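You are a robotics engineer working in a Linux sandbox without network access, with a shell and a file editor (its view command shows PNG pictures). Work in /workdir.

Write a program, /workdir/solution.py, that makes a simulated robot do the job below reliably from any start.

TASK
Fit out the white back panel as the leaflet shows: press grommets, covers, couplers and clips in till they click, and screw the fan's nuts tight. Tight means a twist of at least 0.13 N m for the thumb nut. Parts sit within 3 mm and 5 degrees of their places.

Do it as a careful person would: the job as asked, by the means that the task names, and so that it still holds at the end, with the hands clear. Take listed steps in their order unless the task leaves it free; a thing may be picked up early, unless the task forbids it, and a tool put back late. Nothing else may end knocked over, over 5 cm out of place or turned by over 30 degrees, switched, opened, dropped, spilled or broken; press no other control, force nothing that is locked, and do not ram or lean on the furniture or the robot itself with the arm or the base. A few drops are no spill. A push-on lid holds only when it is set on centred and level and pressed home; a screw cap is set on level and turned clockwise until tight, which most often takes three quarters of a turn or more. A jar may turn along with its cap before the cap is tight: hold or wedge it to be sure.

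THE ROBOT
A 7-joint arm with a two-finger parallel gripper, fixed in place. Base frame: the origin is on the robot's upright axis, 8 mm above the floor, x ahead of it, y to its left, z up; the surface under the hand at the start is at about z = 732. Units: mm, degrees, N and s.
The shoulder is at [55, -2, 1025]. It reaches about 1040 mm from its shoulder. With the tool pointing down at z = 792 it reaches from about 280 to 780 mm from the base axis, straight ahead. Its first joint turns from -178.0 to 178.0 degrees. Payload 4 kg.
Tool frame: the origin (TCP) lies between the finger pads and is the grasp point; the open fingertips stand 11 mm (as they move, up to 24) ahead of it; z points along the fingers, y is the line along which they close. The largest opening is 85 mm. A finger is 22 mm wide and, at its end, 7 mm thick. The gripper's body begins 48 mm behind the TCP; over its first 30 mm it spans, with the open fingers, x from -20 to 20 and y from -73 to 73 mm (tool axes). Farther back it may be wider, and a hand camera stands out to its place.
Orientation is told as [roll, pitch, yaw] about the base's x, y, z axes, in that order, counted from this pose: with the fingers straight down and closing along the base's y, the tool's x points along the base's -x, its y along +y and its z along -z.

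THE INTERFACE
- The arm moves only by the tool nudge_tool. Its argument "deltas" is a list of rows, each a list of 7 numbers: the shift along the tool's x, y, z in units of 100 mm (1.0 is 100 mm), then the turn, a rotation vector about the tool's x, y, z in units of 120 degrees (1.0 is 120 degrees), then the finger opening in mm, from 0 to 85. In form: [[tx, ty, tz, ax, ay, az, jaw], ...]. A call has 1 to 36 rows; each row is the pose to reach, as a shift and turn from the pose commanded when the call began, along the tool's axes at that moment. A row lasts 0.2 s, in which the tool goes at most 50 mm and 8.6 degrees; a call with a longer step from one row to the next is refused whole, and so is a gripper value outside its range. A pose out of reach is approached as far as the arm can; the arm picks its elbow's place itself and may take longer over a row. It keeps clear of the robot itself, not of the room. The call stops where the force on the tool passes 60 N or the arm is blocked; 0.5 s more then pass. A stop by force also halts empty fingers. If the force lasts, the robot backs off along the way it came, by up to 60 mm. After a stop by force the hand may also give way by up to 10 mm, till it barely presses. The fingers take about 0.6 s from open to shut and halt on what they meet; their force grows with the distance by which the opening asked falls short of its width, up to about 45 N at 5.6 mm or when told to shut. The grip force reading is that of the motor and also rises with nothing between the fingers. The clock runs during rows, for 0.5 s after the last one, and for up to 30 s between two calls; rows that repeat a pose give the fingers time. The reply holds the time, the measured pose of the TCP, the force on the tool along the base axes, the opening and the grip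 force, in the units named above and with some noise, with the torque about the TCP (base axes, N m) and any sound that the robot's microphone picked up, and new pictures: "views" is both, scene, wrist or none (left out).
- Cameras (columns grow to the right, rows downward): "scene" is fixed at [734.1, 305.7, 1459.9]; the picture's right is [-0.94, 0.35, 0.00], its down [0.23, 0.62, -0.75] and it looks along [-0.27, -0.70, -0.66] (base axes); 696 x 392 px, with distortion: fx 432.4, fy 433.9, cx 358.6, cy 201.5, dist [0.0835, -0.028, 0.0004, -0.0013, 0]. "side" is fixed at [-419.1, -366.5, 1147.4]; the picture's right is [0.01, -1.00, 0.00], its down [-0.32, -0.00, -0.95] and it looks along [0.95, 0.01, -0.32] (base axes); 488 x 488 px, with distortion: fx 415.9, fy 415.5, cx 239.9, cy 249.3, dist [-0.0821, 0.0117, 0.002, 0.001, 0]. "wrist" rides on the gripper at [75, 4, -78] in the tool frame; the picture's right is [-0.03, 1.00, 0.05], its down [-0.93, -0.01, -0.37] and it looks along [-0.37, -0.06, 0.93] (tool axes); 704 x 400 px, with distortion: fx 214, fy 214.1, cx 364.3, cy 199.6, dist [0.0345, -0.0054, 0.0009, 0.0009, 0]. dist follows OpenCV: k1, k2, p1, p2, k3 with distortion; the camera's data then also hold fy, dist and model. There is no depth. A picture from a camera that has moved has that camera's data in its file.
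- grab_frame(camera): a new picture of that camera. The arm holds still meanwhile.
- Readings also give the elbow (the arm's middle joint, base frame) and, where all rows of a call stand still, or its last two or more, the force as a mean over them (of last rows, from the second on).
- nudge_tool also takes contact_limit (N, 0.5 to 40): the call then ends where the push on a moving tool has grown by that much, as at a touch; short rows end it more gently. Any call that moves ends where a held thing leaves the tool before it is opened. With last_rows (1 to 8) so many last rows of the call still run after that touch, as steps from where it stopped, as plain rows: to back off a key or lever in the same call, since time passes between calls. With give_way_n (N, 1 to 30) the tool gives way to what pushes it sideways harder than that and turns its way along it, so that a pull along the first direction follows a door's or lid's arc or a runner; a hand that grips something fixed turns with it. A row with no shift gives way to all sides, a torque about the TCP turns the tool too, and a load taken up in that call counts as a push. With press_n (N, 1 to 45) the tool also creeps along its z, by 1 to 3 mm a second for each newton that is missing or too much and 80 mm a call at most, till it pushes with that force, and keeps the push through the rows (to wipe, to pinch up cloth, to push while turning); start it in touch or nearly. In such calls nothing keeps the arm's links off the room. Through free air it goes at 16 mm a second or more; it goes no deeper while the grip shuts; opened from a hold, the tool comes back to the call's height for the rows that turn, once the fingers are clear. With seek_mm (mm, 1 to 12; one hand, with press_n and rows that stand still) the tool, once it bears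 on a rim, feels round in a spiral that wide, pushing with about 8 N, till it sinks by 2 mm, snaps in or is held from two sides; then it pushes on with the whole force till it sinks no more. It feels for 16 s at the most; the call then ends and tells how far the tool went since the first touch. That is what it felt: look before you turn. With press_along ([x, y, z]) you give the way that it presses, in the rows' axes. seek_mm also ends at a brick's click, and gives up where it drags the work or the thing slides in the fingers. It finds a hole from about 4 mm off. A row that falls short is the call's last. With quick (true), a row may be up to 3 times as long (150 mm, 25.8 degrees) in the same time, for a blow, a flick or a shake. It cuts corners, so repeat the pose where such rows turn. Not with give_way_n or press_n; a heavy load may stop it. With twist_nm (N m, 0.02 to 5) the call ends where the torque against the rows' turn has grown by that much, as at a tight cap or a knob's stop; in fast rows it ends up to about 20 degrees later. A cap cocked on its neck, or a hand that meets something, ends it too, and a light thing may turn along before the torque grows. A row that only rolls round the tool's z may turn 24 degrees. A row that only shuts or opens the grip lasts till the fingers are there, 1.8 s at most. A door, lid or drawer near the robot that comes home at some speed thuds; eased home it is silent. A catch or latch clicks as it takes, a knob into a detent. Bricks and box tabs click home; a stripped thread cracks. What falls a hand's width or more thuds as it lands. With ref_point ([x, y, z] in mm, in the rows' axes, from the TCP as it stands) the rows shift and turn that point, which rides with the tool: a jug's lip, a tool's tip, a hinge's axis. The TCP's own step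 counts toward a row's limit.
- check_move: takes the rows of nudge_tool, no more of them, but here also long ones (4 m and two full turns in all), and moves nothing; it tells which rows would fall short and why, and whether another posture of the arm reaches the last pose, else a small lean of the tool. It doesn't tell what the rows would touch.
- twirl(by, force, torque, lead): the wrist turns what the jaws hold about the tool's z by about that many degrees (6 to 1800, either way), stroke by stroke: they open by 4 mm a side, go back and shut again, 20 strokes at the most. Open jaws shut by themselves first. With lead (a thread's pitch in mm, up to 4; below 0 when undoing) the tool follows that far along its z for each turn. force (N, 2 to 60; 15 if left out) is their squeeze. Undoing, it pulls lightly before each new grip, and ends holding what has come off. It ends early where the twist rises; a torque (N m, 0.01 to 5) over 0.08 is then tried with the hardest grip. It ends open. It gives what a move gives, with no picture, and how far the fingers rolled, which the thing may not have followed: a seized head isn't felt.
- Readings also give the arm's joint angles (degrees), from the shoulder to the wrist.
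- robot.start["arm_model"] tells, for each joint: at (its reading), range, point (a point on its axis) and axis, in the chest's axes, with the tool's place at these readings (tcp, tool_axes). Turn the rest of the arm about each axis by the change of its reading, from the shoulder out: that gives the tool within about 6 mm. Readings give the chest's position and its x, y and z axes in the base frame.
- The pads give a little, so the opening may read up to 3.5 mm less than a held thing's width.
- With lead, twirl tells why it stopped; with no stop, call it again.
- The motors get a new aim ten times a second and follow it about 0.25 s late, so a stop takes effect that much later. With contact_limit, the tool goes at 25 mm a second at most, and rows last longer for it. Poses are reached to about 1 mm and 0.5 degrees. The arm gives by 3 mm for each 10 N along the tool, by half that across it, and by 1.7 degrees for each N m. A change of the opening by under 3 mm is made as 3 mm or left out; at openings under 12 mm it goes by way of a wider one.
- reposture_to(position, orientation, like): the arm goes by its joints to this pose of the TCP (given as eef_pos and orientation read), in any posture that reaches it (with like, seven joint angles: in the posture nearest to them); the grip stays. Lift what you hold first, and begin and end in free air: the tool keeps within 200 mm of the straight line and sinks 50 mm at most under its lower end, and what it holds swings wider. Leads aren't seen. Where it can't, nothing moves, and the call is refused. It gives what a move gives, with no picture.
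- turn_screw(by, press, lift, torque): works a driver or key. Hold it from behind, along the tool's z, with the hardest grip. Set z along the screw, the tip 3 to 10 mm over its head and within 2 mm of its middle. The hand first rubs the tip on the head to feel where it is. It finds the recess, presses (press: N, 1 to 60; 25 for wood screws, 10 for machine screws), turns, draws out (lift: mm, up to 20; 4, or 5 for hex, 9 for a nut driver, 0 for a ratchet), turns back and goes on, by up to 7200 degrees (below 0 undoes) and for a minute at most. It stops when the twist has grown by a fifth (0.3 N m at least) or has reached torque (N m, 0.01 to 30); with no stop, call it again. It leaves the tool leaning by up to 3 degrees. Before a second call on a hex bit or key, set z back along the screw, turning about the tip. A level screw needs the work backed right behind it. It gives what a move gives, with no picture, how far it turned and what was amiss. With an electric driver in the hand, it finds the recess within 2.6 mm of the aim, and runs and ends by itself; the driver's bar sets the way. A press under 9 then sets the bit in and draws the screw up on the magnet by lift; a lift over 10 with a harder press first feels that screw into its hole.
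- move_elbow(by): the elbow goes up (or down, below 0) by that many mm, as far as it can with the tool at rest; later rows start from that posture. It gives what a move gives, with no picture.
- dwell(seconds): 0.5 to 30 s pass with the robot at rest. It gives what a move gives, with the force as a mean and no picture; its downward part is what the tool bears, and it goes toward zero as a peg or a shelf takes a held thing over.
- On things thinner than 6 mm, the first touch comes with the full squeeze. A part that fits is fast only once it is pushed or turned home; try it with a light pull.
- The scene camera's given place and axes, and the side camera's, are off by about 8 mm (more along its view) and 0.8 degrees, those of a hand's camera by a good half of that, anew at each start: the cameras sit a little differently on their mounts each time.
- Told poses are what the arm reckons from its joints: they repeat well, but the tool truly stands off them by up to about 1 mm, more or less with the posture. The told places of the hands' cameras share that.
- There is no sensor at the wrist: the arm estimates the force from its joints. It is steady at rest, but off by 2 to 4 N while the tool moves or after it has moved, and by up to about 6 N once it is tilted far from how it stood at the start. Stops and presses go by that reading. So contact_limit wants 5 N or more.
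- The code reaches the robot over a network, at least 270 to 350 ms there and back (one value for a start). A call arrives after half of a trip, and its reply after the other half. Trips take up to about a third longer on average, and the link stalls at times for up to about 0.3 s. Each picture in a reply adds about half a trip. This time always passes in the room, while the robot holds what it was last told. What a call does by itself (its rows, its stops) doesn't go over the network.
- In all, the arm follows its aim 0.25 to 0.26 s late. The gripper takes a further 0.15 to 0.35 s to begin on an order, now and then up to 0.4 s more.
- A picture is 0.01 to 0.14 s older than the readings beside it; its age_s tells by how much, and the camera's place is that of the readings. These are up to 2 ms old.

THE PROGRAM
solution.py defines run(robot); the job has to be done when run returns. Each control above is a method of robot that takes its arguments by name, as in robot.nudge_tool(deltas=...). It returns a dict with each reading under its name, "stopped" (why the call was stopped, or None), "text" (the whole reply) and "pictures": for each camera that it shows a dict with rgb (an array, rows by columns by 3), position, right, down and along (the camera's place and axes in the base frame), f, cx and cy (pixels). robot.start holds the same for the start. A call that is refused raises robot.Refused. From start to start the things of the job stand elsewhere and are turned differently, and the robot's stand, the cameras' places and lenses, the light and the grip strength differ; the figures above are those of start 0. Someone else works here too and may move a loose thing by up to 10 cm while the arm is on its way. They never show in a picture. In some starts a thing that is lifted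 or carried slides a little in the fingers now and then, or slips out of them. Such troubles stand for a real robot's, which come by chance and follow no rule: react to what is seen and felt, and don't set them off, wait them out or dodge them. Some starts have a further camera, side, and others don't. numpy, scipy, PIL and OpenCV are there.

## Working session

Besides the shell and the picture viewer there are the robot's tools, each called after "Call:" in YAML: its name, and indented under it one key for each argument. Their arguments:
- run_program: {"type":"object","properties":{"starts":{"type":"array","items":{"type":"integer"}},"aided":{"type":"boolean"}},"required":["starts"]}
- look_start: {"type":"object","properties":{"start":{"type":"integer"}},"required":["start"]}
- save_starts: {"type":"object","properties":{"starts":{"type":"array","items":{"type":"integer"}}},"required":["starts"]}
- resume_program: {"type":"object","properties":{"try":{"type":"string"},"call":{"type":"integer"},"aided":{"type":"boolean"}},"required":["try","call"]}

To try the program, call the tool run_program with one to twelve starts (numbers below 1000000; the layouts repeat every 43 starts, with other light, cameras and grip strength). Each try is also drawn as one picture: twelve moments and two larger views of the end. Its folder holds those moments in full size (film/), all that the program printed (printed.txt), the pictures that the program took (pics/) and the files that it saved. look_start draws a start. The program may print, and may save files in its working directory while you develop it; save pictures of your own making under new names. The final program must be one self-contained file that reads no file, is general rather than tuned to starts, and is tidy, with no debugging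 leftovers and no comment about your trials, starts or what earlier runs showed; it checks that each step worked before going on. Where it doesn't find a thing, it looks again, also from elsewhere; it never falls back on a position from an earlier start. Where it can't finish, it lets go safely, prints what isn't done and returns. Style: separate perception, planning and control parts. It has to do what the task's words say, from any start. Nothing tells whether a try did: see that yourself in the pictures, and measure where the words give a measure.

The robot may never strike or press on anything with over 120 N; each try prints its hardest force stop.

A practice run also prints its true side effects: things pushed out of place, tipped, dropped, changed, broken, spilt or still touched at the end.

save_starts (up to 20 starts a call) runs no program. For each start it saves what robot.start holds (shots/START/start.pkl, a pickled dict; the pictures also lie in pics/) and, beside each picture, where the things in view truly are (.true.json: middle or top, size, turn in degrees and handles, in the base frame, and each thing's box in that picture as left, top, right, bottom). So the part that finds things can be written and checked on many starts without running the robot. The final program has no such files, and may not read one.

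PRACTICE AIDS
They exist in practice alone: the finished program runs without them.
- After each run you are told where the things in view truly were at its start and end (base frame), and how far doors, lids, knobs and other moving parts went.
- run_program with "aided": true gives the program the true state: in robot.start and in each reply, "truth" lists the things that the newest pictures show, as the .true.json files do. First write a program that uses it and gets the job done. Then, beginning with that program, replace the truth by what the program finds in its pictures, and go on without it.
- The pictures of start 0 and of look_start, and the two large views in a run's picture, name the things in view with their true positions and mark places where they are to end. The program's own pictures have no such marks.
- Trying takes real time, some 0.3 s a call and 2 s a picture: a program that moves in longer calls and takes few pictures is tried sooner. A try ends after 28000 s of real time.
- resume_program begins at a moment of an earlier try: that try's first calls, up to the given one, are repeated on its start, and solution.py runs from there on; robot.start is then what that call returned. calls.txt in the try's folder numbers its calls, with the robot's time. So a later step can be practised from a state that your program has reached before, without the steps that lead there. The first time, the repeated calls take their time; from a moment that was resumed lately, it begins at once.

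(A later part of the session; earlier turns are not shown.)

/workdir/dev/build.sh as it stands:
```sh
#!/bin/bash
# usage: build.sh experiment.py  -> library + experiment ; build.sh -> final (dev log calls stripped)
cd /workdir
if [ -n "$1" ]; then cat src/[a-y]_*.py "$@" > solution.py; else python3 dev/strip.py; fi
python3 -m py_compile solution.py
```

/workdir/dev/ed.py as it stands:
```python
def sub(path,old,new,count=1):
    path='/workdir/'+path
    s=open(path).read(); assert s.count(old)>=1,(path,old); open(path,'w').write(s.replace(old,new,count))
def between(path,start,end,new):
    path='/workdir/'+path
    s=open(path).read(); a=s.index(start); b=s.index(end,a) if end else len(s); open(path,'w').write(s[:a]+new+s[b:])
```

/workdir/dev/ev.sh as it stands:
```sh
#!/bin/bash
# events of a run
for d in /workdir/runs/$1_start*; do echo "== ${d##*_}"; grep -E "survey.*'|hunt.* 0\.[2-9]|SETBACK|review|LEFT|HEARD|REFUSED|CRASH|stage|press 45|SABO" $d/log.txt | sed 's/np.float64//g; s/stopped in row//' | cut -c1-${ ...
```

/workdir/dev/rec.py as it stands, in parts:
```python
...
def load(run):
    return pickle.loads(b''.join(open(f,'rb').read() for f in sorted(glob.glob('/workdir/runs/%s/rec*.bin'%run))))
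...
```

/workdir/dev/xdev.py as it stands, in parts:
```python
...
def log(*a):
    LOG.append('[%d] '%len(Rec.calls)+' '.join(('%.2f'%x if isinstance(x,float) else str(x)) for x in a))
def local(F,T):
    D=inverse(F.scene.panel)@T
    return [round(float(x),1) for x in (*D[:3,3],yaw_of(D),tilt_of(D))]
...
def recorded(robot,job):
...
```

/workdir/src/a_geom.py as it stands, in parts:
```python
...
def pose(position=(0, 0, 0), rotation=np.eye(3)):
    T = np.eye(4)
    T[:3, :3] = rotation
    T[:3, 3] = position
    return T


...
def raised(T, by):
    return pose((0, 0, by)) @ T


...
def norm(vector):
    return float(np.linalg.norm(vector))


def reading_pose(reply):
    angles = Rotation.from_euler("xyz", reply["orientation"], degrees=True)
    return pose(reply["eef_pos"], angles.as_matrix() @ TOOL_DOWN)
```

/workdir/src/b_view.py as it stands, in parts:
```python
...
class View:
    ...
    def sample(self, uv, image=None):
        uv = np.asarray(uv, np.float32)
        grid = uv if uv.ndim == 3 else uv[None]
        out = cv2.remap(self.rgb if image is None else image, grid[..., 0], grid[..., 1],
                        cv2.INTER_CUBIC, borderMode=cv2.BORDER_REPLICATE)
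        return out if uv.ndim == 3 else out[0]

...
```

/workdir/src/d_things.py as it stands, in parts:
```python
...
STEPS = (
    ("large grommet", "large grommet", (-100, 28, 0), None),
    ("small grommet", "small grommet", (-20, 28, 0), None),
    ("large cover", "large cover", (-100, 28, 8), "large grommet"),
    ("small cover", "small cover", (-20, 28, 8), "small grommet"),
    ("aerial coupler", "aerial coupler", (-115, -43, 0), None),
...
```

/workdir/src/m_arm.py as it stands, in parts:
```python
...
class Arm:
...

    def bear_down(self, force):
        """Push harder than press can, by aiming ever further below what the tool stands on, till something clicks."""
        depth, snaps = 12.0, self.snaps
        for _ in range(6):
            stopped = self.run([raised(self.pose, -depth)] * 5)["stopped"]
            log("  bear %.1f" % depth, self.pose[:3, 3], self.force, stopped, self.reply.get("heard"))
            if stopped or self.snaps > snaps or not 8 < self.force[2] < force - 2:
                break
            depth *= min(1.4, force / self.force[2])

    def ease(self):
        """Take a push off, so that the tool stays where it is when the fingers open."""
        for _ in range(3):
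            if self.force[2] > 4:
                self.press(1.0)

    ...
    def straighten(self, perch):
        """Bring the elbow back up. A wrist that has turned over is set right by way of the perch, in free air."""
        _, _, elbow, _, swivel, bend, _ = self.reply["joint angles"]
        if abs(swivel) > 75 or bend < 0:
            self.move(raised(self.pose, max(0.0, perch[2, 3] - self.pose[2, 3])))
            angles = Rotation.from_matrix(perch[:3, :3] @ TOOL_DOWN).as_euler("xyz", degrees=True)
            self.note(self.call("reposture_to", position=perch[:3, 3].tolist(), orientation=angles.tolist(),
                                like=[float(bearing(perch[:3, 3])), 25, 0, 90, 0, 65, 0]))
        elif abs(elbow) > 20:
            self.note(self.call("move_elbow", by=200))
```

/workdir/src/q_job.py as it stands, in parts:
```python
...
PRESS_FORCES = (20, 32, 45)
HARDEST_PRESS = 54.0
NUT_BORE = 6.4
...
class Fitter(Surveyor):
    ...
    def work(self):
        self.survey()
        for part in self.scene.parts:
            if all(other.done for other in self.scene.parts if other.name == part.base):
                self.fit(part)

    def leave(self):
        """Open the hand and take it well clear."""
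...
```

Call:
run_program:
  starts: [9,12]
  aided: true

```text
start 9: the program ran to its end; ended at 313 s after 132 calls; force stops 3, the hardest at 71 N; side effects: none; picture: runs/014_start9/film.png
truly, at the start (base frame, mm): cooling fan middle [231.0, -740.0, 754.0], turned -152.0 degrees; fan guard middle [166.0, -801.0, 751.0], turned -142.0 degrees; large grommet middle [673.0, -364.0, 745.0], turned -140.0 degrees; small grommet middle [607.0, -419.0, 745.0], turned -140.0 degrees; large grommet cover middle [618.0, -299.0, 748.0], turned -140.0 degrees; small grommet cover middle [552.0, -354.0, 748.0], turned -140.0 degrees; aerial coupler middle [582.0, -237.0, 749.0], turned -140.0 degrees; network coupler middle [540.0, -273.0, 747.0], turned -140.0 degrees; video coupler middle [497.0, -309.0, 747.0], turned -140.0 degrees; cable clip middle [146.0, -604.0, 750.0], turned -140.0 degrees; cable clip middle [104.0, -639.0, 750.0], turned -140.0 degrees; cable clip middle [62.0, -674.0, 750.0], turned -140.0 degrees; thumb nut middle [170.0, -711.0, 753.0], turned 141.0 degrees; thumb nut middle [128.0, -694.0, 753.0], turned -26.0 degrees; edge pull middle [-166.0, -792.0, 753.0], turned -140.0 degrees
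truly, at the end (base frame, mm): cooling fan middle [231.0, -740.0, 754.0], turned -152.0 degrees; fan guard middle [166.0, -801.0, 751.0], turned -142.0 degrees; large grommet middle [673.0, -364.0, 745.0], turned -140.0 degrees; small grommet middle [417.0, -537.0, 757.0], turned 175.0 degrees; large grommet cover middle [618.0, -299.0, 748.0], turned -140.0 degrees; small grommet cover middle [552.0, -354.0, 748.0], turned -140.0 degrees; aerial coupler middle [582.0, -237.0, 749.0], turned -140.0 degrees; network coupler middle [540.0, -273.0, 747.0], turned -140.0 degrees; video coupler middle [365.0, -488.0, 759.0], turned -140.0 degrees; cable clip middle [146.0, -604.0, 750.0], turned -140.0 degrees; cable clip middle [327.0, -515.0, 762.0], turned -140.0 degrees; cable clip middle [62.0, -674.0, 750.0], turned -140.0 degrees; thumb nut middle [170.0, -711.0, 753.0], turned 141.0 degrees; thumb nut middle [128.0, -694.0, 753.0], turned -26.0 degrees; back panel middle [384.0, -529.0, 770.0], turned -140.0 degrees; leaflet middle [467.0, -724.0, 863.0], turned -140.0 degrees

start 12: the program ran to its end; ended at 281 s after 123 calls; force stops 3, the hardest at 70 N; side effects: none; picture: runs/014_start12/film.png
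truly, at the start (base frame, mm): cooling fan middle [253.0, -618.0, 754.0], turned -137.0 degrees; fan guard middle [172.0, -674.0, 751.0], turned 49.0 degrees; large grommet middle [673.0, -233.0, 745.0], turned -137.0 degrees; small grommet middle [610.0, -291.0, 745.0], turned -137.0 degrees; large grommet cover middle [616.0, -170.0, 748.0], turned -137.0 degrees; small grommet cover middle [552.0, -228.0, 748.0], turned -137.0 degrees; aerial coupler middle [577.0, -110.0, 749.0], turned -137.0 degrees; network coupler middle [536.0, -148.0, 747.0], turned -137.0 degrees; video coupler middle [495.0, -186.0, 747.0], turned -137.0 degrees; cable clip middle [157.0, -496.0, 750.0], turned -137.0 degrees; cable clip middle [117.0, -533.0, 750.0], turned -137.0 degrees; cable clip middle [76.0, -571.0, 750.0], turned -137.0 degrees; thumb nut middle [178.0, -581.0, 753.0], turned 10.0 degrees; thumb nut middle [120.0, -601.0, 753.0], turned 23.0 degrees; back panel middle [391.0, -410.0, 770.0], turned -137.0 degrees; leaflet middle [635.0, -520.0, 863.0], turned -137.0 degrees
truly, at the end (base frame, mm): cooling fan middle [253.0, -618.0, 754.0], turned -137.0 degrees; fan guard middle [172.0, -674.0, 751.0], turned 49.0 degrees; large grommet middle [673.0, -233.0, 745.0], turned -137.0 degrees; small grommet middle [425.0, -417.0, 757.0], turned -153.0 degrees; large grommet cover middle [616.0, -170.0, 748.0], turned -137.0 degrees; small grommet cover middle [552.0, -228.0, 748.0], turned -137.0 degrees; aerial coupler middle [577.0, -110.0, 749.0], turned -137.0 degrees; network coupler middle [536.0, -148.0, 747.0], turned -137.0 degrees; video coupler middle [371.0, -370.0, 759.0], turned -138.0 degrees; cable clip middle [157.0, -496.0, 750.0], turned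 -137.0 degrees; cable clip middle [334.0, -399.0, 762.0], turned -137.0 degrees; cable clip middle [76.0, -571.0, 750.0], turned -137.0 degrees; thumb nut middle [178.0, -581.0, 753.0], turned 10.0 degrees; thumb nut middle [120.0, -601.0, 753.0], turned 23.0 degrees; back panel middle [391.0, -410.0, 770.0], turned -137.0 degrees; leaflet middle [635.0, -520.0, 863.0], turned -137.0 degrees
```

```bash
cd /workdir && grep -E "press|P45|bear|eased|before|after|CRASH" runs/014_start9/log.txt | cut -c1-220; grep -E "P45|bear" runs/014_start12/log.txt | cut -c1-200; echo; grep -h "press " runs/01[13]_*/log.txt | awk '{print $3, $(NF-1)}' | sort | uniq -c; grep -h "press 45" runs/01[13]_*/log.txt | cut -c1-130
```

```text
[46]   press 20 h=0.1 [ 0.27 -0.19] [-2.06  5.77 18.16] 0.00 None None
[47]   press 32 h=-0.9 [0.27 0.31] [-4.68 10.21 30.36] 0.00 snap None
[49]   eased h=-0.7 [1.57 0.49 1.32]
[53] P45 [-7.22 12.33 34.91] [-0.13 -0.09 -1.05]
[54] P45 [-9.27 15.56 45.13] [-0.13 -0.19 -1.05]
[55]   bear 12.0 [ 364.4 -488.5  793.3] [-0.5  4.   3.1] stopped in row 2: the force on the tool passed its limit at 71 N (the readings are from after the stop); the commanded pose is now the measured one None
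[55] eased [-0.5  4.   3.1] [ 0.07 -0.49 -0.85]
[80]   press 20 h=0.1 [-0.53 -0.39] [-2.02  6.85 17.88] 0.00 None None
[81]   press 32 h=-0.9 [-0.03  0.41] [-4.21 11.36 30.73] 0.00 snap None
[83]   eased h=-0.8 [1.12 0.59 1.19]
[87] P45 [-5.35 12.11 35.56] [ 0.07  0.01 -0.84]
[88] P45 [-6.21 15.57 45.07] [ 0.47  0.41 -0.94]
[89]   bear 12.0 [ 326.6 -515.2  798.4] [-1.   3.7  4.6] stopped in row 2: the force on the tool passed its limit at 67 N (the readings are from after the stop); the commanded pose is now the measured one None
[90] eased [0.55 1.79 0.94] [ 0.67 -0.59 -0.64]
[115]   press 20 h=0.3 [-0.01 -0.66] [-3.14  6.34 17.27] 24.10 None None
[116]   press 32 h=-0.5 [-0.51 -1.06] [-5.99 10.96 30.69] 22.00 snap None
[118]   eased h=-0.4 [ 1.3  -0.31  1.07]
[122] P45 [-7.84 12.62 34.02] [-0.21 -0.26 -0.61]
[123] P45 [-10.59  15.8   44.63] [-0.01 -0.96 -0.71]
[124]   bear 12.0 [ 416.3 -539.8  790.4] [-0.1  2.   3.7] stopped in row 2: the force on the tool passed its limit at 66 N (the readings are from after the stop); the commanded pose is now the measured one None
[124] eased [-0.1  2.   3.7] [ 0.19 -2.06 -0.61]
[126] before [-56.3, 53.4, 1.1, 48.6, -1.0, 77.7, 7.4]
[128] after [-48.8, 37.0, 21.4, 64.3, -12.8, 80.8, 8.9] [0.09 0.33 0.13] [-0.1  0.1 -0.1] time_s: 305.9
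[129] after [-48.8, 37.1, 21.4, 64.2, -12.8, 80.9, 8.9] [ 0.19  0.23 -0.27] time_s: 307.1
[48] P45 [-7.99  8.93 37.56] [ 0.55 -0.04 -0.4 ]
[49] P45 [-9.48 10.78 45.17] [ 0.55 -0.04 -0.4 ]
[50]   bear 12.0 [ 371.4 -371.3  793.1] [-1.   0.6  4.6] stopped in row 2: the force on the tool passed its limit at 68 N (the readings are from after the stop); the commanded pose is now the measured
[79] P45 [-6.29  9.04 37.17] [-0.2  -0.22 -0.14]
[80] P45 [-7.62 10.83 44.99] [-0.2  -0.22 -0.14]
[81]   bear 12.0 [ 332.9 -399.5  798. ] [-0.9  1.9  4. ] stopped in row 2: the force on the tool passed its limit at 70 N (the readings are from after the stop); the commanded pose is now the measured
[113] P45 [-8.72 10.11 35.88] [ 0.23 -0.58  0.01]
[114] P45 [-11.07  12.82  44.97] [ 0.23 -0.58  0.01]
[115]   bear 12.0 [ 426.1 -418.8  790.1] [-1.5  2.7  4. ] stopped in row 2: the force on the tool passed its limit at 68 N (the readings are from after the stop); the commanded pose is now the measure

     85 20 None
     74 20 snap
      6 32 None
     79 32 snap
      6 45 snap
[237]   press 45 h=-0.8 [ 0.48 -0.16] [-8.54  9.78 43.65] 0.00 snap None
[207]   press 45 h=-1.0 [-0.77 -0.09] [-6.17  9.33 43.94] 0.00 snap None
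[215]   press 45 h=-1.0 [ 0.54 -0.38] [-8.89 11.21 43.64] 0.00 snap None
[203]   press 45 h=-0.2 [-0.08 -0.73] [-6.99  9.46 43.85] 0.00 snap None
[212]   press 45 h=-1.0 [-0.08 -0.93] [-8.36  6.98 43.71] 0.00 snap None
[201]   press 45 h=-1.1 [-0.22 -0.39] [-11.18   6.91  43.73] 0.00 snap None
```

```bash
cd /workdir && PYTHONPATH=dev python3 - <<'E'
from ed import *
between('src/m_arm.py','    def bear_down(','    def ease(','''    def bear_down(self, force):
        """Go on from a press, a little at a time, till something clicks or the push has grown to that force."""
        snaps = self.snaps
        for _ in range(6):
            if self.snaps > snaps or norm(self.force) > force or self.run([raised(self.pose, -1.5)] * 4)["stopped"]:
                break
            log("  bear", self.pose[:3, 3], self.force, self.reply.get("heard"))

''')
sub('src/q_job.py','HARDEST_PRESS = 54.0','HARDEST_PRESS = 53.0')
import rec
st,calls,kept=rec.load('014_start9')
for c in calls[-6:]:
    if c[0] in('move_elbow','reposture_to'): print(c[0],c[1],c[2]['text'])
E
cat dev/rec.py | head -12
cat > dev/x9.py <<'E'
import random
class Sabo:
    def __init__(s,robot):
        s.robot=robot; s.start=robot.start; s.Refused=robot.Refused; s.F=None; s.rng=random.Random(int(abs(sum(robot.start['pictures']['scene']['position']))*1000)); s.left=[]
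    def __getattr__(s,name): return getattr(s.robot,name)
    def nudge_tool(s,deltas,**k):
        F=s.F
        if F and F.hold is not None and F.cur in s.left and len(deltas)>8 and 'contact_limit' not in k and 'press_n' not in k:
            s.left.remove(F.cur)
            n=s.rng.randint(2,len(deltas))
            r=s.robot.nudge_tool(deltas=deltas[:n],**k)
            s.robot.nudge_tool(deltas=[[0]*6+[min(85,r['finger_gap']+7)]]*2,views='none')
            r=dict(s.robot.nudge_tool(deltas=[[0]*6+[0]]*3,views='none')); r['stopped']='SABO the held thing left the tool'
            log('SABO',F.cur,local(F,reading_pose(r)@F.hold.in_tool))
            return r
        return s.robot.nudge_tool(deltas=deltas,**k)
def sabo_test(robot):
    S=Sabo(robot); F=Fitter(Arm(S)); S.F=F; F.cur=None
    S.left=S.rng.sample([n for n,*_ in STEPS],5)
    fit=F.fit
    def fit2(part):
        F.cur=part.name; fit(part)
    F.fit=fit2
    try: F.work()
    except Setback as e: print('Stopping',e)
    F.leave()
    print('NOT DONE',[p.name for p in F.scene.parts if not p.done])
_print=print
def print(*a):
    if not any('SABO' in str(x) for x in a): _print(*[str(x)[:100] for x in a])
def run(robot): recorded(robot,sabo_test)
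E
dev/build.sh src/z_run.py dev/xdev.py dev/x9.py; df -h /workdir | tail -1; du -sh runs
```

```text
from common import *
def load(run):
    return pickle.loads(b''.join(open(f,'rb').read() for f in sorted(glob.glob('/workdir/runs/%s/rec*.bin'%run))))
def pics(run,nums,cols=2,out='/workdir/dev/a.png',gam=.7):
    start,calls=load(run)[:2]; ims=[]
    for n in nums:
        p=calls[n-1][2]['pictures']; p=list(p.values())[0]
        im=toim(255*(p['rgb'][...,:3]/255.)**gam); ims.append(im)
    w,h=ims[0].size; rows=-(-len(ims)//cols); M=Image.new('RGB',(w*cols,h*rows))
    for i,im in enumerate(ims): M.paste(im,(i%cols*w,i//cols*h))
    M.save(out)
if __name__=='__main__':
/dev/vda        252G  3.1G   79G   4% /
1.5G	runsTraceback (most recent call last):
  File "<stdin>", line 12, in <module>
  File "/workdir/dev/rec.py", line 1, in <module>
    from common import *
  File "/workdir/dev/common.py", line 4, in <module>
    exec(compile(open(_f).read(),_f,'exec'))
    ~~~~^^^^^^^^^^^^^^^^^^^^^^^^^^^^^^^^^^^^
  File "/workdir/src/a_geom.py", line 4, in <module>
    import cv2
ModuleNotFoundError: No module named 'cv2'
```

Call:
run_program:
  starts: [301,302,303,304,305,306]
  aided: true

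```text
start 301: the program ran to its end; ended at 2775 s after 857 calls; force stops 0; side effects: none; picture: runs/015_start301/film.png
truly, at the start (base frame, mm): cooling fan middle [357.0, -644.0, 755.0], turned -132.0 degrees; fan guard middle [295.0, -684.0, 752.0], turned -130.0 degrees; large grommet middle [790.0, -233.0, 746.0], turned -137.0 degrees; small grommet middle [727.0, -292.0, 746.0], turned -137.0 degrees; large grommet cover middle [732.0, -171.0, 749.0], turned -137.0 degrees; small grommet cover middle [669.0, -230.0, 749.0], turned -137.0 degrees; aerial coupler middle [692.0, -112.0, 750.0], turned -137.0 degrees; network coupler middle [652.0, -150.0, 748.0], turned -137.0 degrees; video coupler middle [612.0, -188.0, 748.0], turned -137.0 degrees; cable clip middle [278.0, -503.0, 751.0], turned -137.0 degrees; cable clip middle [238.0, -541.0, 751.0], turned -137.0 degrees; cable clip middle [198.0, -579.0, 751.0], turned -137.0 degrees; thumb nut middle [296.0, -548.0, 754.0], turned 43.0 degrees; thumb nut middle [287.0, -606.0, 754.0], turned 146.0 degrees; back panel middle [510.0, -414.0, 771.0], turned -137.0 degrees
truly, at the end (base frame, mm): cooling fan middle [466.0, -491.0, 767.0], turned -137.0 degrees; fan guard middle [465.0, -491.0, 779.0], turned -137.0 degrees; large grommet middle [602.0, -366.0, 758.0], turned -153.0 degrees; small grommet middle [544.0, -421.0, 758.0], turned -166.0 degrees; large grommet cover middle [602.0, -366.0, 769.0], turned -152.0 degrees; small grommet cover middle [544.0, -421.0, 769.0], turned -164.0 degrees; aerial coupler middle [564.0, -304.0, 762.0], turned -170.0 degrees; network coupler middle [528.0, -338.0, 760.0], turned -137.0 degrees; video coupler middle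 [489.0, -375.0, 760.0], turned -137.0 degrees; cable clip middle [419.0, -435.0, 763.0], turned -136.0 degrees; cable clip middle [387.0, -466.0, 763.0], turned -137.0 degrees; cable clip middle [452.0, -404.0, 763.0], turned -137.0 degrees; thumb nut middle [466.0, -462.0, 790.0], turned -97.0 degrees; thumb nut middle [464.0, -519.0, 790.0], turned 138.0 degrees; back panel middle [510.0, -414.0, 771.0], turned -137.0 degrees; leaflet middle [755.0, -500.0, 864.0], turned -143.0 degrees
large grommet: the arm fell short
nut 1: something has been moved
NOT DONE []

start 302: the program ran to its end; ended at 5350 s after 1587 calls; force stops 0; side effects: none; picture: runs/015_start302/film.png
truly, at the start (base frame, mm): cooling fan middle [401.0, -430.0, 756.0], turned -122.0 degrees; fan guard middle [349.0, -481.0, 753.0], turned 58.0 degrees; large grommet middle [705.0, 52.0, 747.0], turned -122.0 degrees; small grommet middle [659.0, -21.0, 747.0], turned -122.0 degrees; large grommet cover middle [633.0, 97.0, 750.0], turned -122.0 degrees; small grommet cover middle [587.0, 25.0, 750.0], turned -122.0 degrees; aerial coupler middle [580.0, 145.0, 751.0], turned -122.0 degrees; network coupler middle [551.0, 98.0, 748.0], turned -122.0 degrees; video coupler middle [521.0, 51.0, 748.0], turned -122.0 degrees; cable clip middle [277.0, -338.0, 751.0], turned -122.0 degrees; cable clip middle [247.0, -384.0, 751.0], turned -122.0 degrees; cable clip middle [218.0, -431.0, 751.0], turned -122.0 degrees; thumb nut middle [366.0, -387.0, 755.0], turned -61.0 degrees; thumb nut middle [273.0, -456.0, 755.0], turned -13.0 degrees; back panel middle [479.0, -194.0, 771.0], turned -122.0 degrees
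truly, at the end (base frame, mm): cooling fan middle [384.0, -303.0, 775.0], turned -133.0 degrees; fan guard middle [384.0, -303.0, 787.0], turned 47.0 degrees; large grommet middle [512.0, -171.0, 766.0], turned -148.0 degrees; small grommet middle [457.0, -229.0, 766.0], turned -148.0 degrees; large grommet cover middle [512.0, -171.0, 777.0], turned -176.0 degrees; small grommet cover middle [457.0, -229.0, 777.0], turned -148.0 degrees; aerial coupler middle [349.0, -102.0, 744.0], turned 55.0 degrees; network coupler middle [437.0, -147.0, 767.0], turned -134.0 degrees; video coupler middle [400.0, -186.0, 767.0], turned -133.0 degrees; cable clip middle [357.0, -78.0, 739.0], turned -124.0 degrees; cable clip middle [365.0, -217.0, 770.0], turned -133.0 degrees; cable clip middle [334.0, -250.0, 770.0], turned -133.0 degrees; thumb nut middle [384.0, -331.0, 798.0], turned -5.0 degrees; thumb nut middle [382.0, -275.0, 798.0], turned -6.0 degrees; back panel middle [423.0, -224.0, 778.0], turned -133.0 degrees; drawer side middle [211.0, -620.0, 767.0], turned -122.0 degrees
aerial coupler: it can't be found
clip 3: the arm fell short
clip 3: the arm fell short
clip 3: the arm fell short
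clip 3: the arm fell short
clip 3: the arm fell short
clip 3: the fingers met something
nut 2: it does not get tight
nut 2: the fingers met something
nut 2: the arm fell short
nut 2: the fingers met something
nut 2: the fingers shut on nothing
nut 2: the panel is not seen where it was
nut 2: the arm fell short
NOT DONE ['aerial coupler', 'clip 3', 'nut 2']

start 303: the program ran to its end; ended at 1541 s after 523 calls; force stops 0; side effects: none; picture: runs/015_start303/film.png
truly, at the start (base frame, mm): cooling fan middle [261.0, -627.0, 770.0], turned -131.0 degrees; fan guard middle [143.0, -588.0, 767.0], turned -56.0 degrees; large grommet middle [714.0, -261.0, 761.0], turned -142.0 degrees; small grommet middle [647.0, -313.0, 761.0], turned -142.0 degrees; large grommet cover middle [662.0, -193.0, 764.0], turned -142.0 degrees; small grommet cover middle [594.0, -246.0, 764.0], turned -142.0 degrees; aerial coupler middle [629.0, -131.0, 765.0], turned -142.0 degrees; network coupler middle [585.0, -165.0, 763.0], turned -142.0 degrees; video coupler middle [541.0, -199.0, 763.0], turned -142.0 degrees; cable clip middle [179.0, -481.0, 766.0], turned -142.0 degrees; cable clip middle [136.0, -515.0, 766.0], turned -142.0 degrees; cable clip middle [92.0, -549.0, 766.0], turned -142.0 degrees; thumb nut middle [178.0, -540.0, 769.0], turned 44.0 degrees; thumb nut middle [259.0, -543.0, 769.0], turned 17.0 degrees; back panel middle [419.0, -415.0, 786.0], turned -142.0 degrees
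truly, at the end (base frame, mm): cooling fan middle [367.0, -488.0, 782.0], turned -142.0 degrees; fan guard middle [367.0, -486.0, 794.0], turned -52.0 degrees; large grommet middle [515.0, -376.0, 773.0], turned -147.0 degrees; small grommet middle [451.0, -425.0, 773.0], turned 110.0 degrees; large grommet cover middle [515.0, -376.0, 785.0], turned -157.0 degrees; small grommet cover middle [451.0, -425.0, 785.0], turned -172.0 degrees; aerial coupler middle [483.0, -310.0, 777.0], turned 19.0 degrees; network coupler middle [443.0, -341.0, 775.0], turned -142.0 degrees; video coupler middle [402.0, -374.0, 775.0], turned -142.0 degrees; cable clip middle [291.0, -454.0, 778.0], turned -142.0 degrees; cable clip middle [362.0, -399.0, 778.0], turned -142.0 degrees; cable clip middle [326.0, -427.0, 778.0], turned -142.0 degrees; thumb nut middle [363.0, -515.0, 805.0], turned 42.0 degrees; thumb nut middle [370.0, -459.0, 805.0], turned 73.0 degrees; back panel middle [418.0, -415.0, 786.0], turned -142.0 degrees; leaflet middle [542.0, -684.0, 880.0], turned -131.0 degrees
NOT DONE []

start 304: the program ran to its end; ended at 1722 s after 568 calls; force stops 0; side effects: none; picture: runs/015_start304/film.png
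truly, at the start (base frame, mm): cooling fan middle [490.0, -563.0, 759.0], turned -122.0 degrees; fan guard middle [436.0, -622.0, 756.0], turned -138.0 degrees; large grommet middle [790.0, -77.0, 750.0], turned -121.0 degrees; small grommet middle [746.0, -151.0, 750.0], turned -121.0 degrees; large grommet cover middle [716.0, -34.0, 753.0], turned -118.0 degrees; small grommet cover middle [673.0, -107.0, 753.0], turned -121.0 degrees; aerial coupler middle [663.0, 13.0, 754.0], turned -121.0 degrees; network coupler middle [635.0, -35.0, 752.0], turned -121.0 degrees; video coupler middle [606.0, -83.0, 752.0], turned -121.0 degrees; cable clip middle [372.0, -478.0, 755.0], turned -121.0 degrees; cable clip middle [344.0, -525.0, 755.0], turned -121.0 degrees; cable clip middle [316.0, -573.0, 755.0], turned -121.0 degrees; thumb nut middle [431.0, -539.0, 758.0], turned -26.0 degrees; thumb nut middle [369.0, -583.0, 758.0], turned 7.0 degrees; back panel middle [571.0, -328.0, 775.0], turned -121.0 degrees; leaflet middle [713.0, -520.0, 868.0], turned -120.0 degrees
truly, at the end (base frame, mm): cooling fan middle [550.0, -414.0, 771.0], turned -121.0 degrees; fan guard middle [550.0, -414.0, 783.0], turned -121.0 degrees; large grommet middle [646.0, -256.0, 762.0], turned -144.0 degrees; small grommet middle [605.0, -325.0, 762.0], turned -136.0 degrees; large grommet cover middle [646.0, -256.0, 773.0], turned -148.0 degrees; small grommet cover middle [605.0, -325.0, 773.0], turned -78.0 degrees; aerial coupler middle [593.0, -207.0, 766.0], turned -127.0 degrees; network coupler middle [567.0, -250.0, 764.0], turned -121.0 degrees; video coupler middle [540.0, -296.0, 764.0], turned -121.0 degrees; cable clip middle [467.0, -411.0, 767.0], turned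 -121.0 degrees; cable clip middle [513.0, -334.0, 767.0], turned -120.0 degrees; cable clip middle [490.0, -373.0, 767.0], turned -121.0 degrees; thumb nut middle [556.0, -441.0, 794.0], turned 14.0 degrees; thumb nut middle [542.0, -386.0, 794.0], turned -5.0 degrees; leaflet middle [713.0, -520.0, 868.0], turned -120.0 degrees; back panel middle [571.0, -328.0, 775.0], turned -121.0 degrees
NOT DONE []

start 305: the program ran to its end; ended at 1666 s after 538 calls; force stops 0; side effects: none; picture: runs/015_start305/film.png
truly, at the start (base frame, mm): cooling fan middle [277.0, -597.0, 761.0], turned -142.0 degrees; fan guard middle [219.0, -680.0, 758.0], turned -136.0 degrees; large grommet middle [720.0, -234.0, 752.0], turned -139.0 degrees; small grommet middle [655.0, -290.0, 752.0], turned -139.0 degrees; large grommet cover middle [665.0, -169.0, 755.0], turned -139.0 degrees; small grommet cover middle [600.0, -226.0, 755.0], turned -139.0 degrees; aerial coupler middle [628.0, -108.0, 756.0], turned -139.0 degrees; network coupler middle [586.0, -144.0, 753.0], turned -139.0 degrees; video coupler middle [544.0, -181.0, 753.0], turned -139.0 degrees; cable clip middle [197.0, -481.0, 756.0], turned -139.0 degrees; cable clip middle [155.0, -517.0, 756.0], turned -139.0 degrees; cable clip middle [114.0, -553.0, 756.0], turned -139.0 degrees; thumb nut middle [191.0, -584.0, 760.0], turned 21.0 degrees; thumb nut middle [164.0, -612.0, 760.0], turned 25.0 degrees
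truly, at the end (base frame, mm): cooling fan middle [385.0, -478.0, 773.0], turned -139.0 degrees; fan guard middle [385.0, -478.0, 785.0], turned -139.0 degrees; large grommet middle [527.0, -359.0, 764.0], turned -154.0 degrees; small grommet middle [467.0, -411.0, 764.0], turned -168.0 degrees; large grommet cover middle [527.0, -359.0, 775.0], turned -154.0 degrees; small grommet cover middle [467.0, -411.0, 775.0], turned -20.0 degrees; aerial coupler middle [492.0, -295.0, 768.0], turned -162.0 degrees; network coupler middle [454.0, -328.0, 765.0], turned -139.0 degrees; video coupler middle [414.0, -362.0, 765.0], turned -139.0 degrees; cable clip middle [308.0, -449.0, 768.0], turned -138.0 degrees; cable clip middle [342.0, -420.0, 768.0], turned -140.0 degrees; cable clip middle [376.0, -390.0, 768.0], turned -139.0 degrees; thumb nut middle [383.0, -506.0, 796.0], turned 75.0 degrees; thumb nut middle [388.0, -449.0, 796.0], turned 47.0 degrees; back panel middle [433.0, -403.0, 776.0], turned -139.0 degrees; leaflet middle [611.0, -589.0, 870.0], turned -128.0 degrees
NOT DONE []

start 306: the program ran to its end; ended at 1520 s after 495 calls; force stops 0; side effects: none; picture: runs/015_start306/film.png
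truly, at the start (base frame, mm): cooling fan middle [232.0, -615.0, 760.0], turned -141.0 degrees; fan guard middle [162.0, -671.0, 757.0], turned -124.0 degrees; large grommet middle [655.0, -221.0, 751.0], turned -137.0 degrees; small grommet middle [592.0, -280.0, 751.0], turned -137.0 degrees; large grommet cover middle [597.0, -159.0, 754.0], turned -137.0 degrees; small grommet cover middle [534.0, -218.0, 754.0], turned -137.0 degrees; aerial coupler middle [558.0, -100.0, 755.0], turned -137.0 degrees; network coupler middle [518.0, -137.0, 752.0], turned -137.0 degrees; video coupler middle [477.0, -175.0, 752.0], turned -137.0 degrees; cable clip middle [140.0, -488.0, 755.0], turned -137.0 degrees; cable clip middle [100.0, -525.0, 755.0], turned -137.0 degrees; cable clip middle [60.0, -563.0, 755.0], turned -137.0 degrees; thumb nut middle [174.0, -568.0, 759.0], turned 75.0 degrees; thumb nut middle [108.0, -574.0, 759.0], turned 33.0 degrees; back panel middle [374.0, -401.0, 775.0], turned -137.0 degrees; leaflet middle [445.0, -673.0, 869.0], turned -132.0 degrees
truly, at the end (base frame, mm): cooling fan middle [329.0, -477.0, 772.0], turned -137.0 degrees; fan guard middle [328.0, -477.0, 784.0], turned -137.0 degrees; large grommet middle [466.0, -353.0, 763.0], turned -174.0 degrees; small grommet middle [408.0, -407.0, 763.0], turned -152.0 degrees; large grommet cover middle [466.0, -353.0, 774.0], turned -167.0 degrees; small grommet cover middle [408.0, -407.0, 774.0], turned -152.0 degrees; aerial coupler middle [429.0, -291.0, 767.0], turned -152.0 degrees; network coupler middle [392.0, -325.0, 764.0], turned -136.0 degrees; video coupler middle [353.0, -361.0, 764.0], turned -137.0 degrees; cable clip middle [250.0, -451.0, 767.0],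 turned -137.0 degrees; cable clip middle [283.0, -421.0, 767.0], turned 40.0 degrees; cable clip middle [316.0, -390.0, 767.0], turned -137.0 degrees; thumb nut middle [328.0, -505.0, 795.0], turned 78.0 degrees; thumb nut middle [330.0, -449.0, 795.0], turned 79.0 degrees; back panel middle [374.0, -401.0, 775.0], turned -137.0 degrees; leaflet middle [445.0, -673.0, 869.0], turned -132.0 degrees
NOT DONE []
```

```bash
cd /workdir && dev/ev.sh 015 130 | grep -v -E "^\[[0-9]+\] (HEARD|LEFT)|SETBACK.*SABO" | awk '/== start302/{p=1} /== start303/{p=0} p' | head -120
```

```text
== start302
[89] SABO large cover [-125.3, 21.9, 22.4, -26.8, 0.4]
[97]   hunt large cover [-125.4, 22.0, 8.0] 3 0.65 [-143.5, 16.5, 7.2, 152.5, 2.1]
[159] SABO aerial coupler [-149.6, -50.6, 18.0, -12.4, 0.3]
[167]   hunt aerial coupler [-149.7, -50.5, 8.0] 3 0.52 [-180.5, -17.0, -17.3, 24.4, 73.0]
[173]   hunt aerial coupler [-179.5, -19.2, -16.5] 3 0.53 [-180.3, -17.2, -17.0, 23.9, 69.7]
[173] pick aerial coupler stage tilt 70 rough cost 5.3
[189]   hunt aerial coupler [0.7, -159.6, -20.0] 3 0.25 [-3.8, -158.3, -15.4, -81.9, 77.3]
[195]   hunt aerial coupler [-1.4, -158.0, -14.9] 3 0.22 [0.5, -158.0, -14.4, -78.6, 106.7]
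[201]   hunt aerial coupler [-1.8, -158.5, -15.1] 3 0.25 [-3.2, -158.0, -17.3, 3.2, 11.4]
[214]   hunt aerial coupler [-110.0, -160.0, -20.0] 3 0.35 [-1.0, -161.1, -18.9, 15.8, 71.9]
[233]   hunt aerial coupler [-110.0, -20.0, 8.0] 3 0.30 [-4.1, -153.5, -13.0, -118.1, 17.0]
[239]   hunt aerial coupler [-4.7, -153.2, -10.6] 3 0.21 [-3.0, -156.7, -14.0, 64.9, 34.7]
[245]   hunt aerial coupler [-1.7, -157.2, -11.9] 3 0.25 [-3.7, -158.4, -16.9, 3.8, 14.1]
[301]   hunt aerial coupler [0.7, -159.6, -20.0] 3 0.24 [2.6, -156.3, -17.5, 59.7, 19.5]
[307]   hunt aerial coupler [3.2, -156.9, -15.1] 3 0.21 [-1.3, -157.5, -17.7, 1.8, 15.6]
[313]   hunt aerial coupler [-1.4, -158.1, -15.3] 3 0.26 [-1.8, -157.5, -17.5, 2.1, 15.3]
[325]   hunt aerial coupler [-110.0, -160.0, -20.0] 3 0.31 [-1.0, -161.0, -18.7, 15.6, 72.4]
[331]   hunt aerial coupler [-0.3, -163.3, -18.0] 3 0.21 [0.5, -156.6, -18.0, 123.3, 14.4]
[337]   hunt aerial coupler [0.1, -157.2, -15.6] 3 0.25 [-3.2, -158.0, -16.2, 3.7, 14.2]
[349]   hunt aerial coupler [-110.0, -20.0, 8.0] 3 0.29 [3.0, -169.6, -20.0, -160.4, 68.0]
[355]   hunt aerial coupler [2.3, -167.5, -19.1] 3 0.23 [-1.8, -157.2, -17.9, 2.2, 16.7]
[361]   hunt aerial coupler [-1.8, -157.9, -15.5] 3 0.24 [-3.3, -158.0, -17.2, 3.8, 14.3]
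[431]   hunt aerial coupler [-110.0, -160.0, -20.0] 3 0.34 [-1.9, -160.2, -18.4, 19.0, 75.9]
[437]   hunt aerial coupler [-1.1, -162.5, -17.8] 3 0.21 [-3.4, -157.9, -17.4, 3.7, 16.1]
[443]   hunt aerial coupler [-3.1, -158.5, -15.0] 3 0.21 [1.7, -157.6, -13.2, -80.7, 109.1]
[456]   hunt aerial coupler [-110.0, -20.0, 8.0] 3 0.36 [-1.4, -158.7, -13.8, 42.6, 55.5]
[463]   hunt aerial coupler [-2.5, -156.9, -12.3] 3 0.23 [-4.4, -158.0, -15.6, 4.4, 16.2]
[469]   hunt aerial coupler [-4.0, -158.5, -13.2] 3 0.22 [1.1, -157.9, -13.9, -77.7, 109.6]
[527]   hunt aerial coupler [0.7, -159.6, -20.0] 3 0.22 [0.5, -157.7, -14.0, -74.6, 103.8]
[533]   hunt aerial coupler [-1.8, -158.3, -14.6] 3 0.20 [-3.6, -157.9, -16.6, 4.1, 15.5]
[552]   hunt aerial coupler [-110.0, -160.0, -20.0] 3 0.35 [-0.9, -161.1, -19.0, 15.4, 72.1]
[558]   hunt aerial coupler [-0.3, -163.4, -18.2] 3 0.24 [-1.4, -157.5, -18.1, 2.1, 15.4]
[564]   hunt aerial coupler [-1.4, -158.2, -15.6] 3 0.25 [-1.7, -157.7, -17.6, 2.4, 14.2]
[577]   hunt aerial coupler [-110.0, -20.0, 8.0] 3 0.28 [3.4, -169.0, -20.5, -158.3, 67.7]
[634] SETBACK aerial coupler it can't be found [-230.0, 109.2, 32.5, 123.6, 160.1] 85.10 [-15.3, 49.1, -15.0, 87.1, 19.0, 26.1, -7
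[692]   review clip 1 2 0.54
[703] SABO clip 1 [62.3, -53.5, 30.4, 0.2, 0.3]
[711]   hunt clip 1 [62.4, -53.4, 8.0] 3 0.67 [61.6, -51.9, 9.7, 0.1, 0.0]
[740]   review clip 2 2 0.54
[767]   review clip 3 2 0.51
[778] SABO clip 3 [164.6, -65.0, 31.0, -0.6, 0.1]
[786]   hunt clip 3 [164.6, -65.0, 3.0] 3 0.52 [187.6, -56.8, -21.7, -0.7, 89.2]
[786] pick clip 3 stage tilt 0  cost 15.3
[793] SETBACK clip 3 the arm fell short [23.1, -176.5, 14.8, 161.3, 116.3] 22.10 [-118.6, 82.2, -50.9, 129.0, 7.4, 24.5, 116.2]
[802] SETBACK clip 3 the arm fell short [24.8, -160.9, 67.3, 146.3, 142.9] 85.10 [-102.8, 45.3, -55.7, 144.9, -48.7, 1.2, 131.4]
[812]   hunt clip 3 [3.4, -155.1, -20.0] 3 0.72 [-53.7, -131.3, -21.4, -120.4, 90.7]
[819]   hunt clip 3 [-56.7, -131.1, -21.4] 3 0.70 [-53.7, -131.4, -21.2, 146.0, 91.0]
[819] pick clip 3 stage tilt 0  cost 11.5
[832] SETBACK clip 3 the arm fell short [15.0, -165.8, 41.3, 151.1, 142.1] 85.10 [-104.9, 60.3, -63.7, 144.9, -76.3, -13.6, 165.1]
[836] SETBACK clip 3 the arm fell short [15.2, -165.2, 85.8, 147.5, 145.5] 85.10 [-97.6, 34.6, -51.5, 144.9, -58.2, 8.7, 136.1]
[845]   hunt clip 3 [-0.7, -160.5, -20.0] 3 0.79 [-30.6, -159.0, -21.2, -162.3, 90.7]
[845] pick clip 3 stage tilt 0  cost 11.5
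[858] SETBACK clip 3 the arm fell short [15.1, -165.1, 40.4, 150.8, 142.0] 85.10 [-105.6, 61.9, -65.2, 145.0, -76.6, -15.6, 165.2]
[868]   hunt clip 3 [-0.8, -159.7, -20.0] 3 0.63 [-1.6, -159.4, -18.3, 11.4, 0.0]
[872] SETBACK clip 3 the fingers met something [-2.2, -156.6, 17.6, 101.4, 173.0] 22.80 [-26.0, 33.4, -6.9, 125.0, 7.4, 29.0, -7.5
[884]   hunt clip 3 [-1.6, -159.4, -20.0] 3 0.60 [-1.7, -159.4, -18.1, 11.4, 0.0]
[976] SABO nut 2 [112.6, 43.0, 42.2, 13.9, 0.1]
[984]   hunt nut 2 [112.6, 43.0, 8.0] 3 0.77 [140.9, 34.3, -4.3, -117.6, 0.0]
[1012] SETBACK nut 2 it does not get tight [105.0, 45.4, 78.5, -49.5, 179.0] 10.60 [-12.8, 44.3, 42.4, 92.4, -35.2, 57.3, -104.9]
[1022]   hunt nut 2 [104.6, 44.7, 8.0] 3 0.44 [13.6, -147.4, -24.8, 119.8, 19.6]
[1029]   hunt nut 2 [15.7, -146.8, -18.7] 3 0.35 [7.7, -156.3, -17.4, 111.5, 95.2]
[1029]   review clip 3 3 0.55
[1029]   review nut 2 3 0.55
[1029] pick nut 2 stage tilt 0  cost 12.0
[1031]   review nut 2 1 0.43
[1033] SETBACK nut 2 the fingers met something [31.2, -147.6, 4.5, 21.4, 146.7] 26.70 [-56.9, 45.4, -7.6, 116.9, -28.8, 44.1, -24.
[1042]   hunt nut 2 [7.7, -156.3, -20.0] 3 0.38 [22.4, -161.4, -18.9, -66.7, 67.6]
[1048]   hunt nut 2 [16.9, -163.8, -16.4] 3 0.36 [21.4, -152.4, -10.0, -58.8, 71.5]
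[1048]   review nut 2 3 0.51
[1049] SETBACK nut 2 the arm fell short [6.0, -194.9, 49.9, 14.2, 160.2] 26.70 [1.3, 23.7, -0.6, 144.9, 68.9, 21.2, -175.2]
[1059]   hunt nut 2 [21.4, -152.4, -20.0] 3 0.42 [7.8, -158.0, -11.4, 107.4, 95.8]
[1066]   hunt nut 2 [14.0, -156.1, -12.1] 3 0.38 [22.2, -158.5, -20.1, -54.4, 72.9]
[1066]   review nut 2 3 0.54
[1066] pick nut 2 stage tilt 73 rough cost 5.8
[1068]   review nut 2 1 0.38
[1072] SETBACK nut 2 the fingers met something [23.4, -161.4, 9.2, 2.3, 161.9] 28.70 [-34.8, 34.7, 11.8, 133.5, -56.4, 29.4, -21.3
[1080]   hunt nut 2 [22.2, -158.5, -20.0] 3 0.38 [18.7, -150.9, -15.0, -60.1, 78.7]
[1086]   hunt nut 2 [13.2, -154.1, -13.7] 3 0.42 [7.8, -158.9, -17.1, 121.4, 108.1]
[1086] pick nut 2 stage tilt 78  cost 6.5
[1088]   review nut 2 1 0.38
[1092] SETBACK nut 2 the fingers shut on nothing [28.1, -146.4, -0.4, 31.0, 162.0] 0.00 [-32.0, 39.0, 11.4, 122.9, -36.4, 36.6, -1
[1100]   hunt nut 2 [7.8, -158.9, -20.0] 3 0.30 [-39.1, -155.2, -17.4, -170.6, 101.7]
[1106]   hunt nut 2 [-38.0, -161.5, -18.7] 3 0.25 [-37.0, -162.2, -26.8, 62.3, 0.0]
[1112]   hunt nut 2 [-37.0, -162.2, -20.3] 3 0.22 [-17.4, -161.3, -12.7, 86.1, 56.0]
[1125]   hunt nut 2 [-110.0, -160.0, -20.0] 3 0.25 [-41.2, -164.7, -28.8, 179.1, 16.9]
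[1131]   hunt nut 2 [-39.5, -163.7, -22.6] 3 0.25 [-37.1, -162.4, -26.6, 122.4, 0.0]
[1137]   hunt nut 2 [-37.1, -162.4, -20.1] 3 0.23 [-36.9, -162.2, -26.6, 122.3, 0.0]
[1143]   hunt nut 2 [110.0, -20.0, 8.0] 3 0.26 [-33.0, -165.7, -20.3, -80.1, 55.5]
[1151]   hunt nut 2 [-38.2, -166.6, -16.6] 3 0.21 [-32.1, -167.8, -22.3, -80.8, 67.8]
[1157]   hunt nut 2 [-38.1, -168.8, -19.8] 3 0.23 [-20.7, -162.3, -11.6, 90.9, 62.3]
[1163]   hunt nut 2 [-110.0, -20.0, 8.0] 3 0.40 [-35.9, -172.0, -29.9, 122.2, 0.0]
[1169]   hunt nut 2 [-35.9, -172.0, -23.4] 3 0.21 [-20.9, -162.9, -11.7, 92.8, 64.4]
[1175]   hunt nut 2 [-15.1, -162.5, -8.9] 3 0.29 [-33.5, -167.6, -22.4, -80.1, 60.1]
[1181]   hunt nut 2 [110.0, 110.0, -20.0] 3 0.31 [81.0, 55.9, 0.3, 1.2, 47.0]
[1187]   hunt nut 2 [81.0, 51.1, 4.8] 3 0.44 [105.2, 44.6, 20.3, -57.8, 0.0]
[1199] SETBACK nut 2 the panel is not seen where it was [105.9, 48.9, 72.0, 89.9, 172.5] 18.20 [-38.8, 44.6, -2.6, 81.5, 2.4, 61.4
[1212]   hunt nut 2 [116.7, 4.2, 8.0] 3 0.32 [90.2, -7.3, 25.4, 170.8, 89.1]
[1218]   hunt nut 2 [91.3, -0.9, 25.5] 3 0.31 [117.0, 12.8, 24.9, 42.5, 23.2]
[1224]   hunt nut 2 [119.2, 11.5, 30.9] 3 0.25 [120.6, 9.4, 9.3, 122.1, 5.4]
[1230]   hunt nut 2 [110.0, -20.0, 8.0] 3 0.26 [82.6, -84.6, -2.0, -169.3, 42.7]
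[1242]   hunt nut 2 [110.0, 110.0, -20.0] 3 0.20 [78.7, 67.2, 4.6, -7.2, 48.3]
[1248]   hunt nut 2 [77.9, 62.4, 8.9] 3 0.26 [110.4, 21.8, 23.2, 172.9, 105.3]
[1254]   hunt nut 2 [111.4, 28.0, 21.4] 3 0.30 [90.8, -10.0, 24.3, 172.1, 80.5]
[1260]   hunt nut 2 [110.0, -160.0, -20.0] 3 0.24 [114.8, -103.8, -4.9, 171.2, 61.6]
[1272]   hunt nut 2 [320.0, -20.0, -4.0] 3 0.33 [171.1, -35.3, -1.8, 67.4, 32.0]
[1284]   hunt nut 2 [-110.0, -20.0, 8.0] 3 0.34 [-38.6, -176.6, -25.5, 159.2, 49.3]
[1290]   hunt nut 2 [-37.0, -171.9, -21.3] 3 0.25 [-37.2, -162.4, -26.5, -177.6, 0.0]
[1296]   hunt nut 2 [-37.2, -162.4, -20.0] 3 0.22 [-19.8, -162.1, -11.4, 91.9, 58.5]
[1302]   hunt nut 2 [320.0, 110.0, -20.0] 3 0.22 [177.7, 6.6, -8.0, -78.0, 38.7]
[1320]   hunt nut 2 [320.0, -160.0, -20.0] 3 0.27 [183.2, -75.1, -9.5, 89.2, 138.8]
[1333]   hunt nut 2 [-110.0, -160.0, -20.0] 3 0.28 [-41.1, -164.3, -29.0, 121.4, 15.6]
[1339]   hunt nut 2 [-39.5, -163.6, -22.8] 3 0.25 [-36.5, -162.2, -26.7, 122.5, 0.0]
[1345]   hunt nut 2 [-36.5, -162.2, -20.2] 3 0.24 [-19.3, -162.0, -11.3, 91.1, 55.1]
[1371]   hunt nut 2 [116.7, 4.2, 8.0] 3 0.24 [107.7, 66.9, 22.3, -7.4, 82.3]
[1377]   hunt nut 2 [106.9, 60.5, 23.2] 3 0.24 [107.7, -0.5, 6.1, 84.6, 103.8]
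[1383]   hunt nut 2 [114.0, -1.2, 4.6] 3 0.22 [124.2, 5.0, 7.2, -95.1, 87.8]
[1389]   hunt nut 2 [110.0, -20.0, 8.0] 3 0.31 [120.8, -92.0, -2.6, -6.8, 64.6]
[1396]   hunt nut 2 [120.0, -97.8, 0.2] 3 0.05 [157.0, -93.1, -0.4, -7.6, 93.4]
[1402]   hunt nut 2 [110.0, 110.0, -20.0] 3 0.25 [140.5, 24.7, 4.1, -9.7, 58.0]
```

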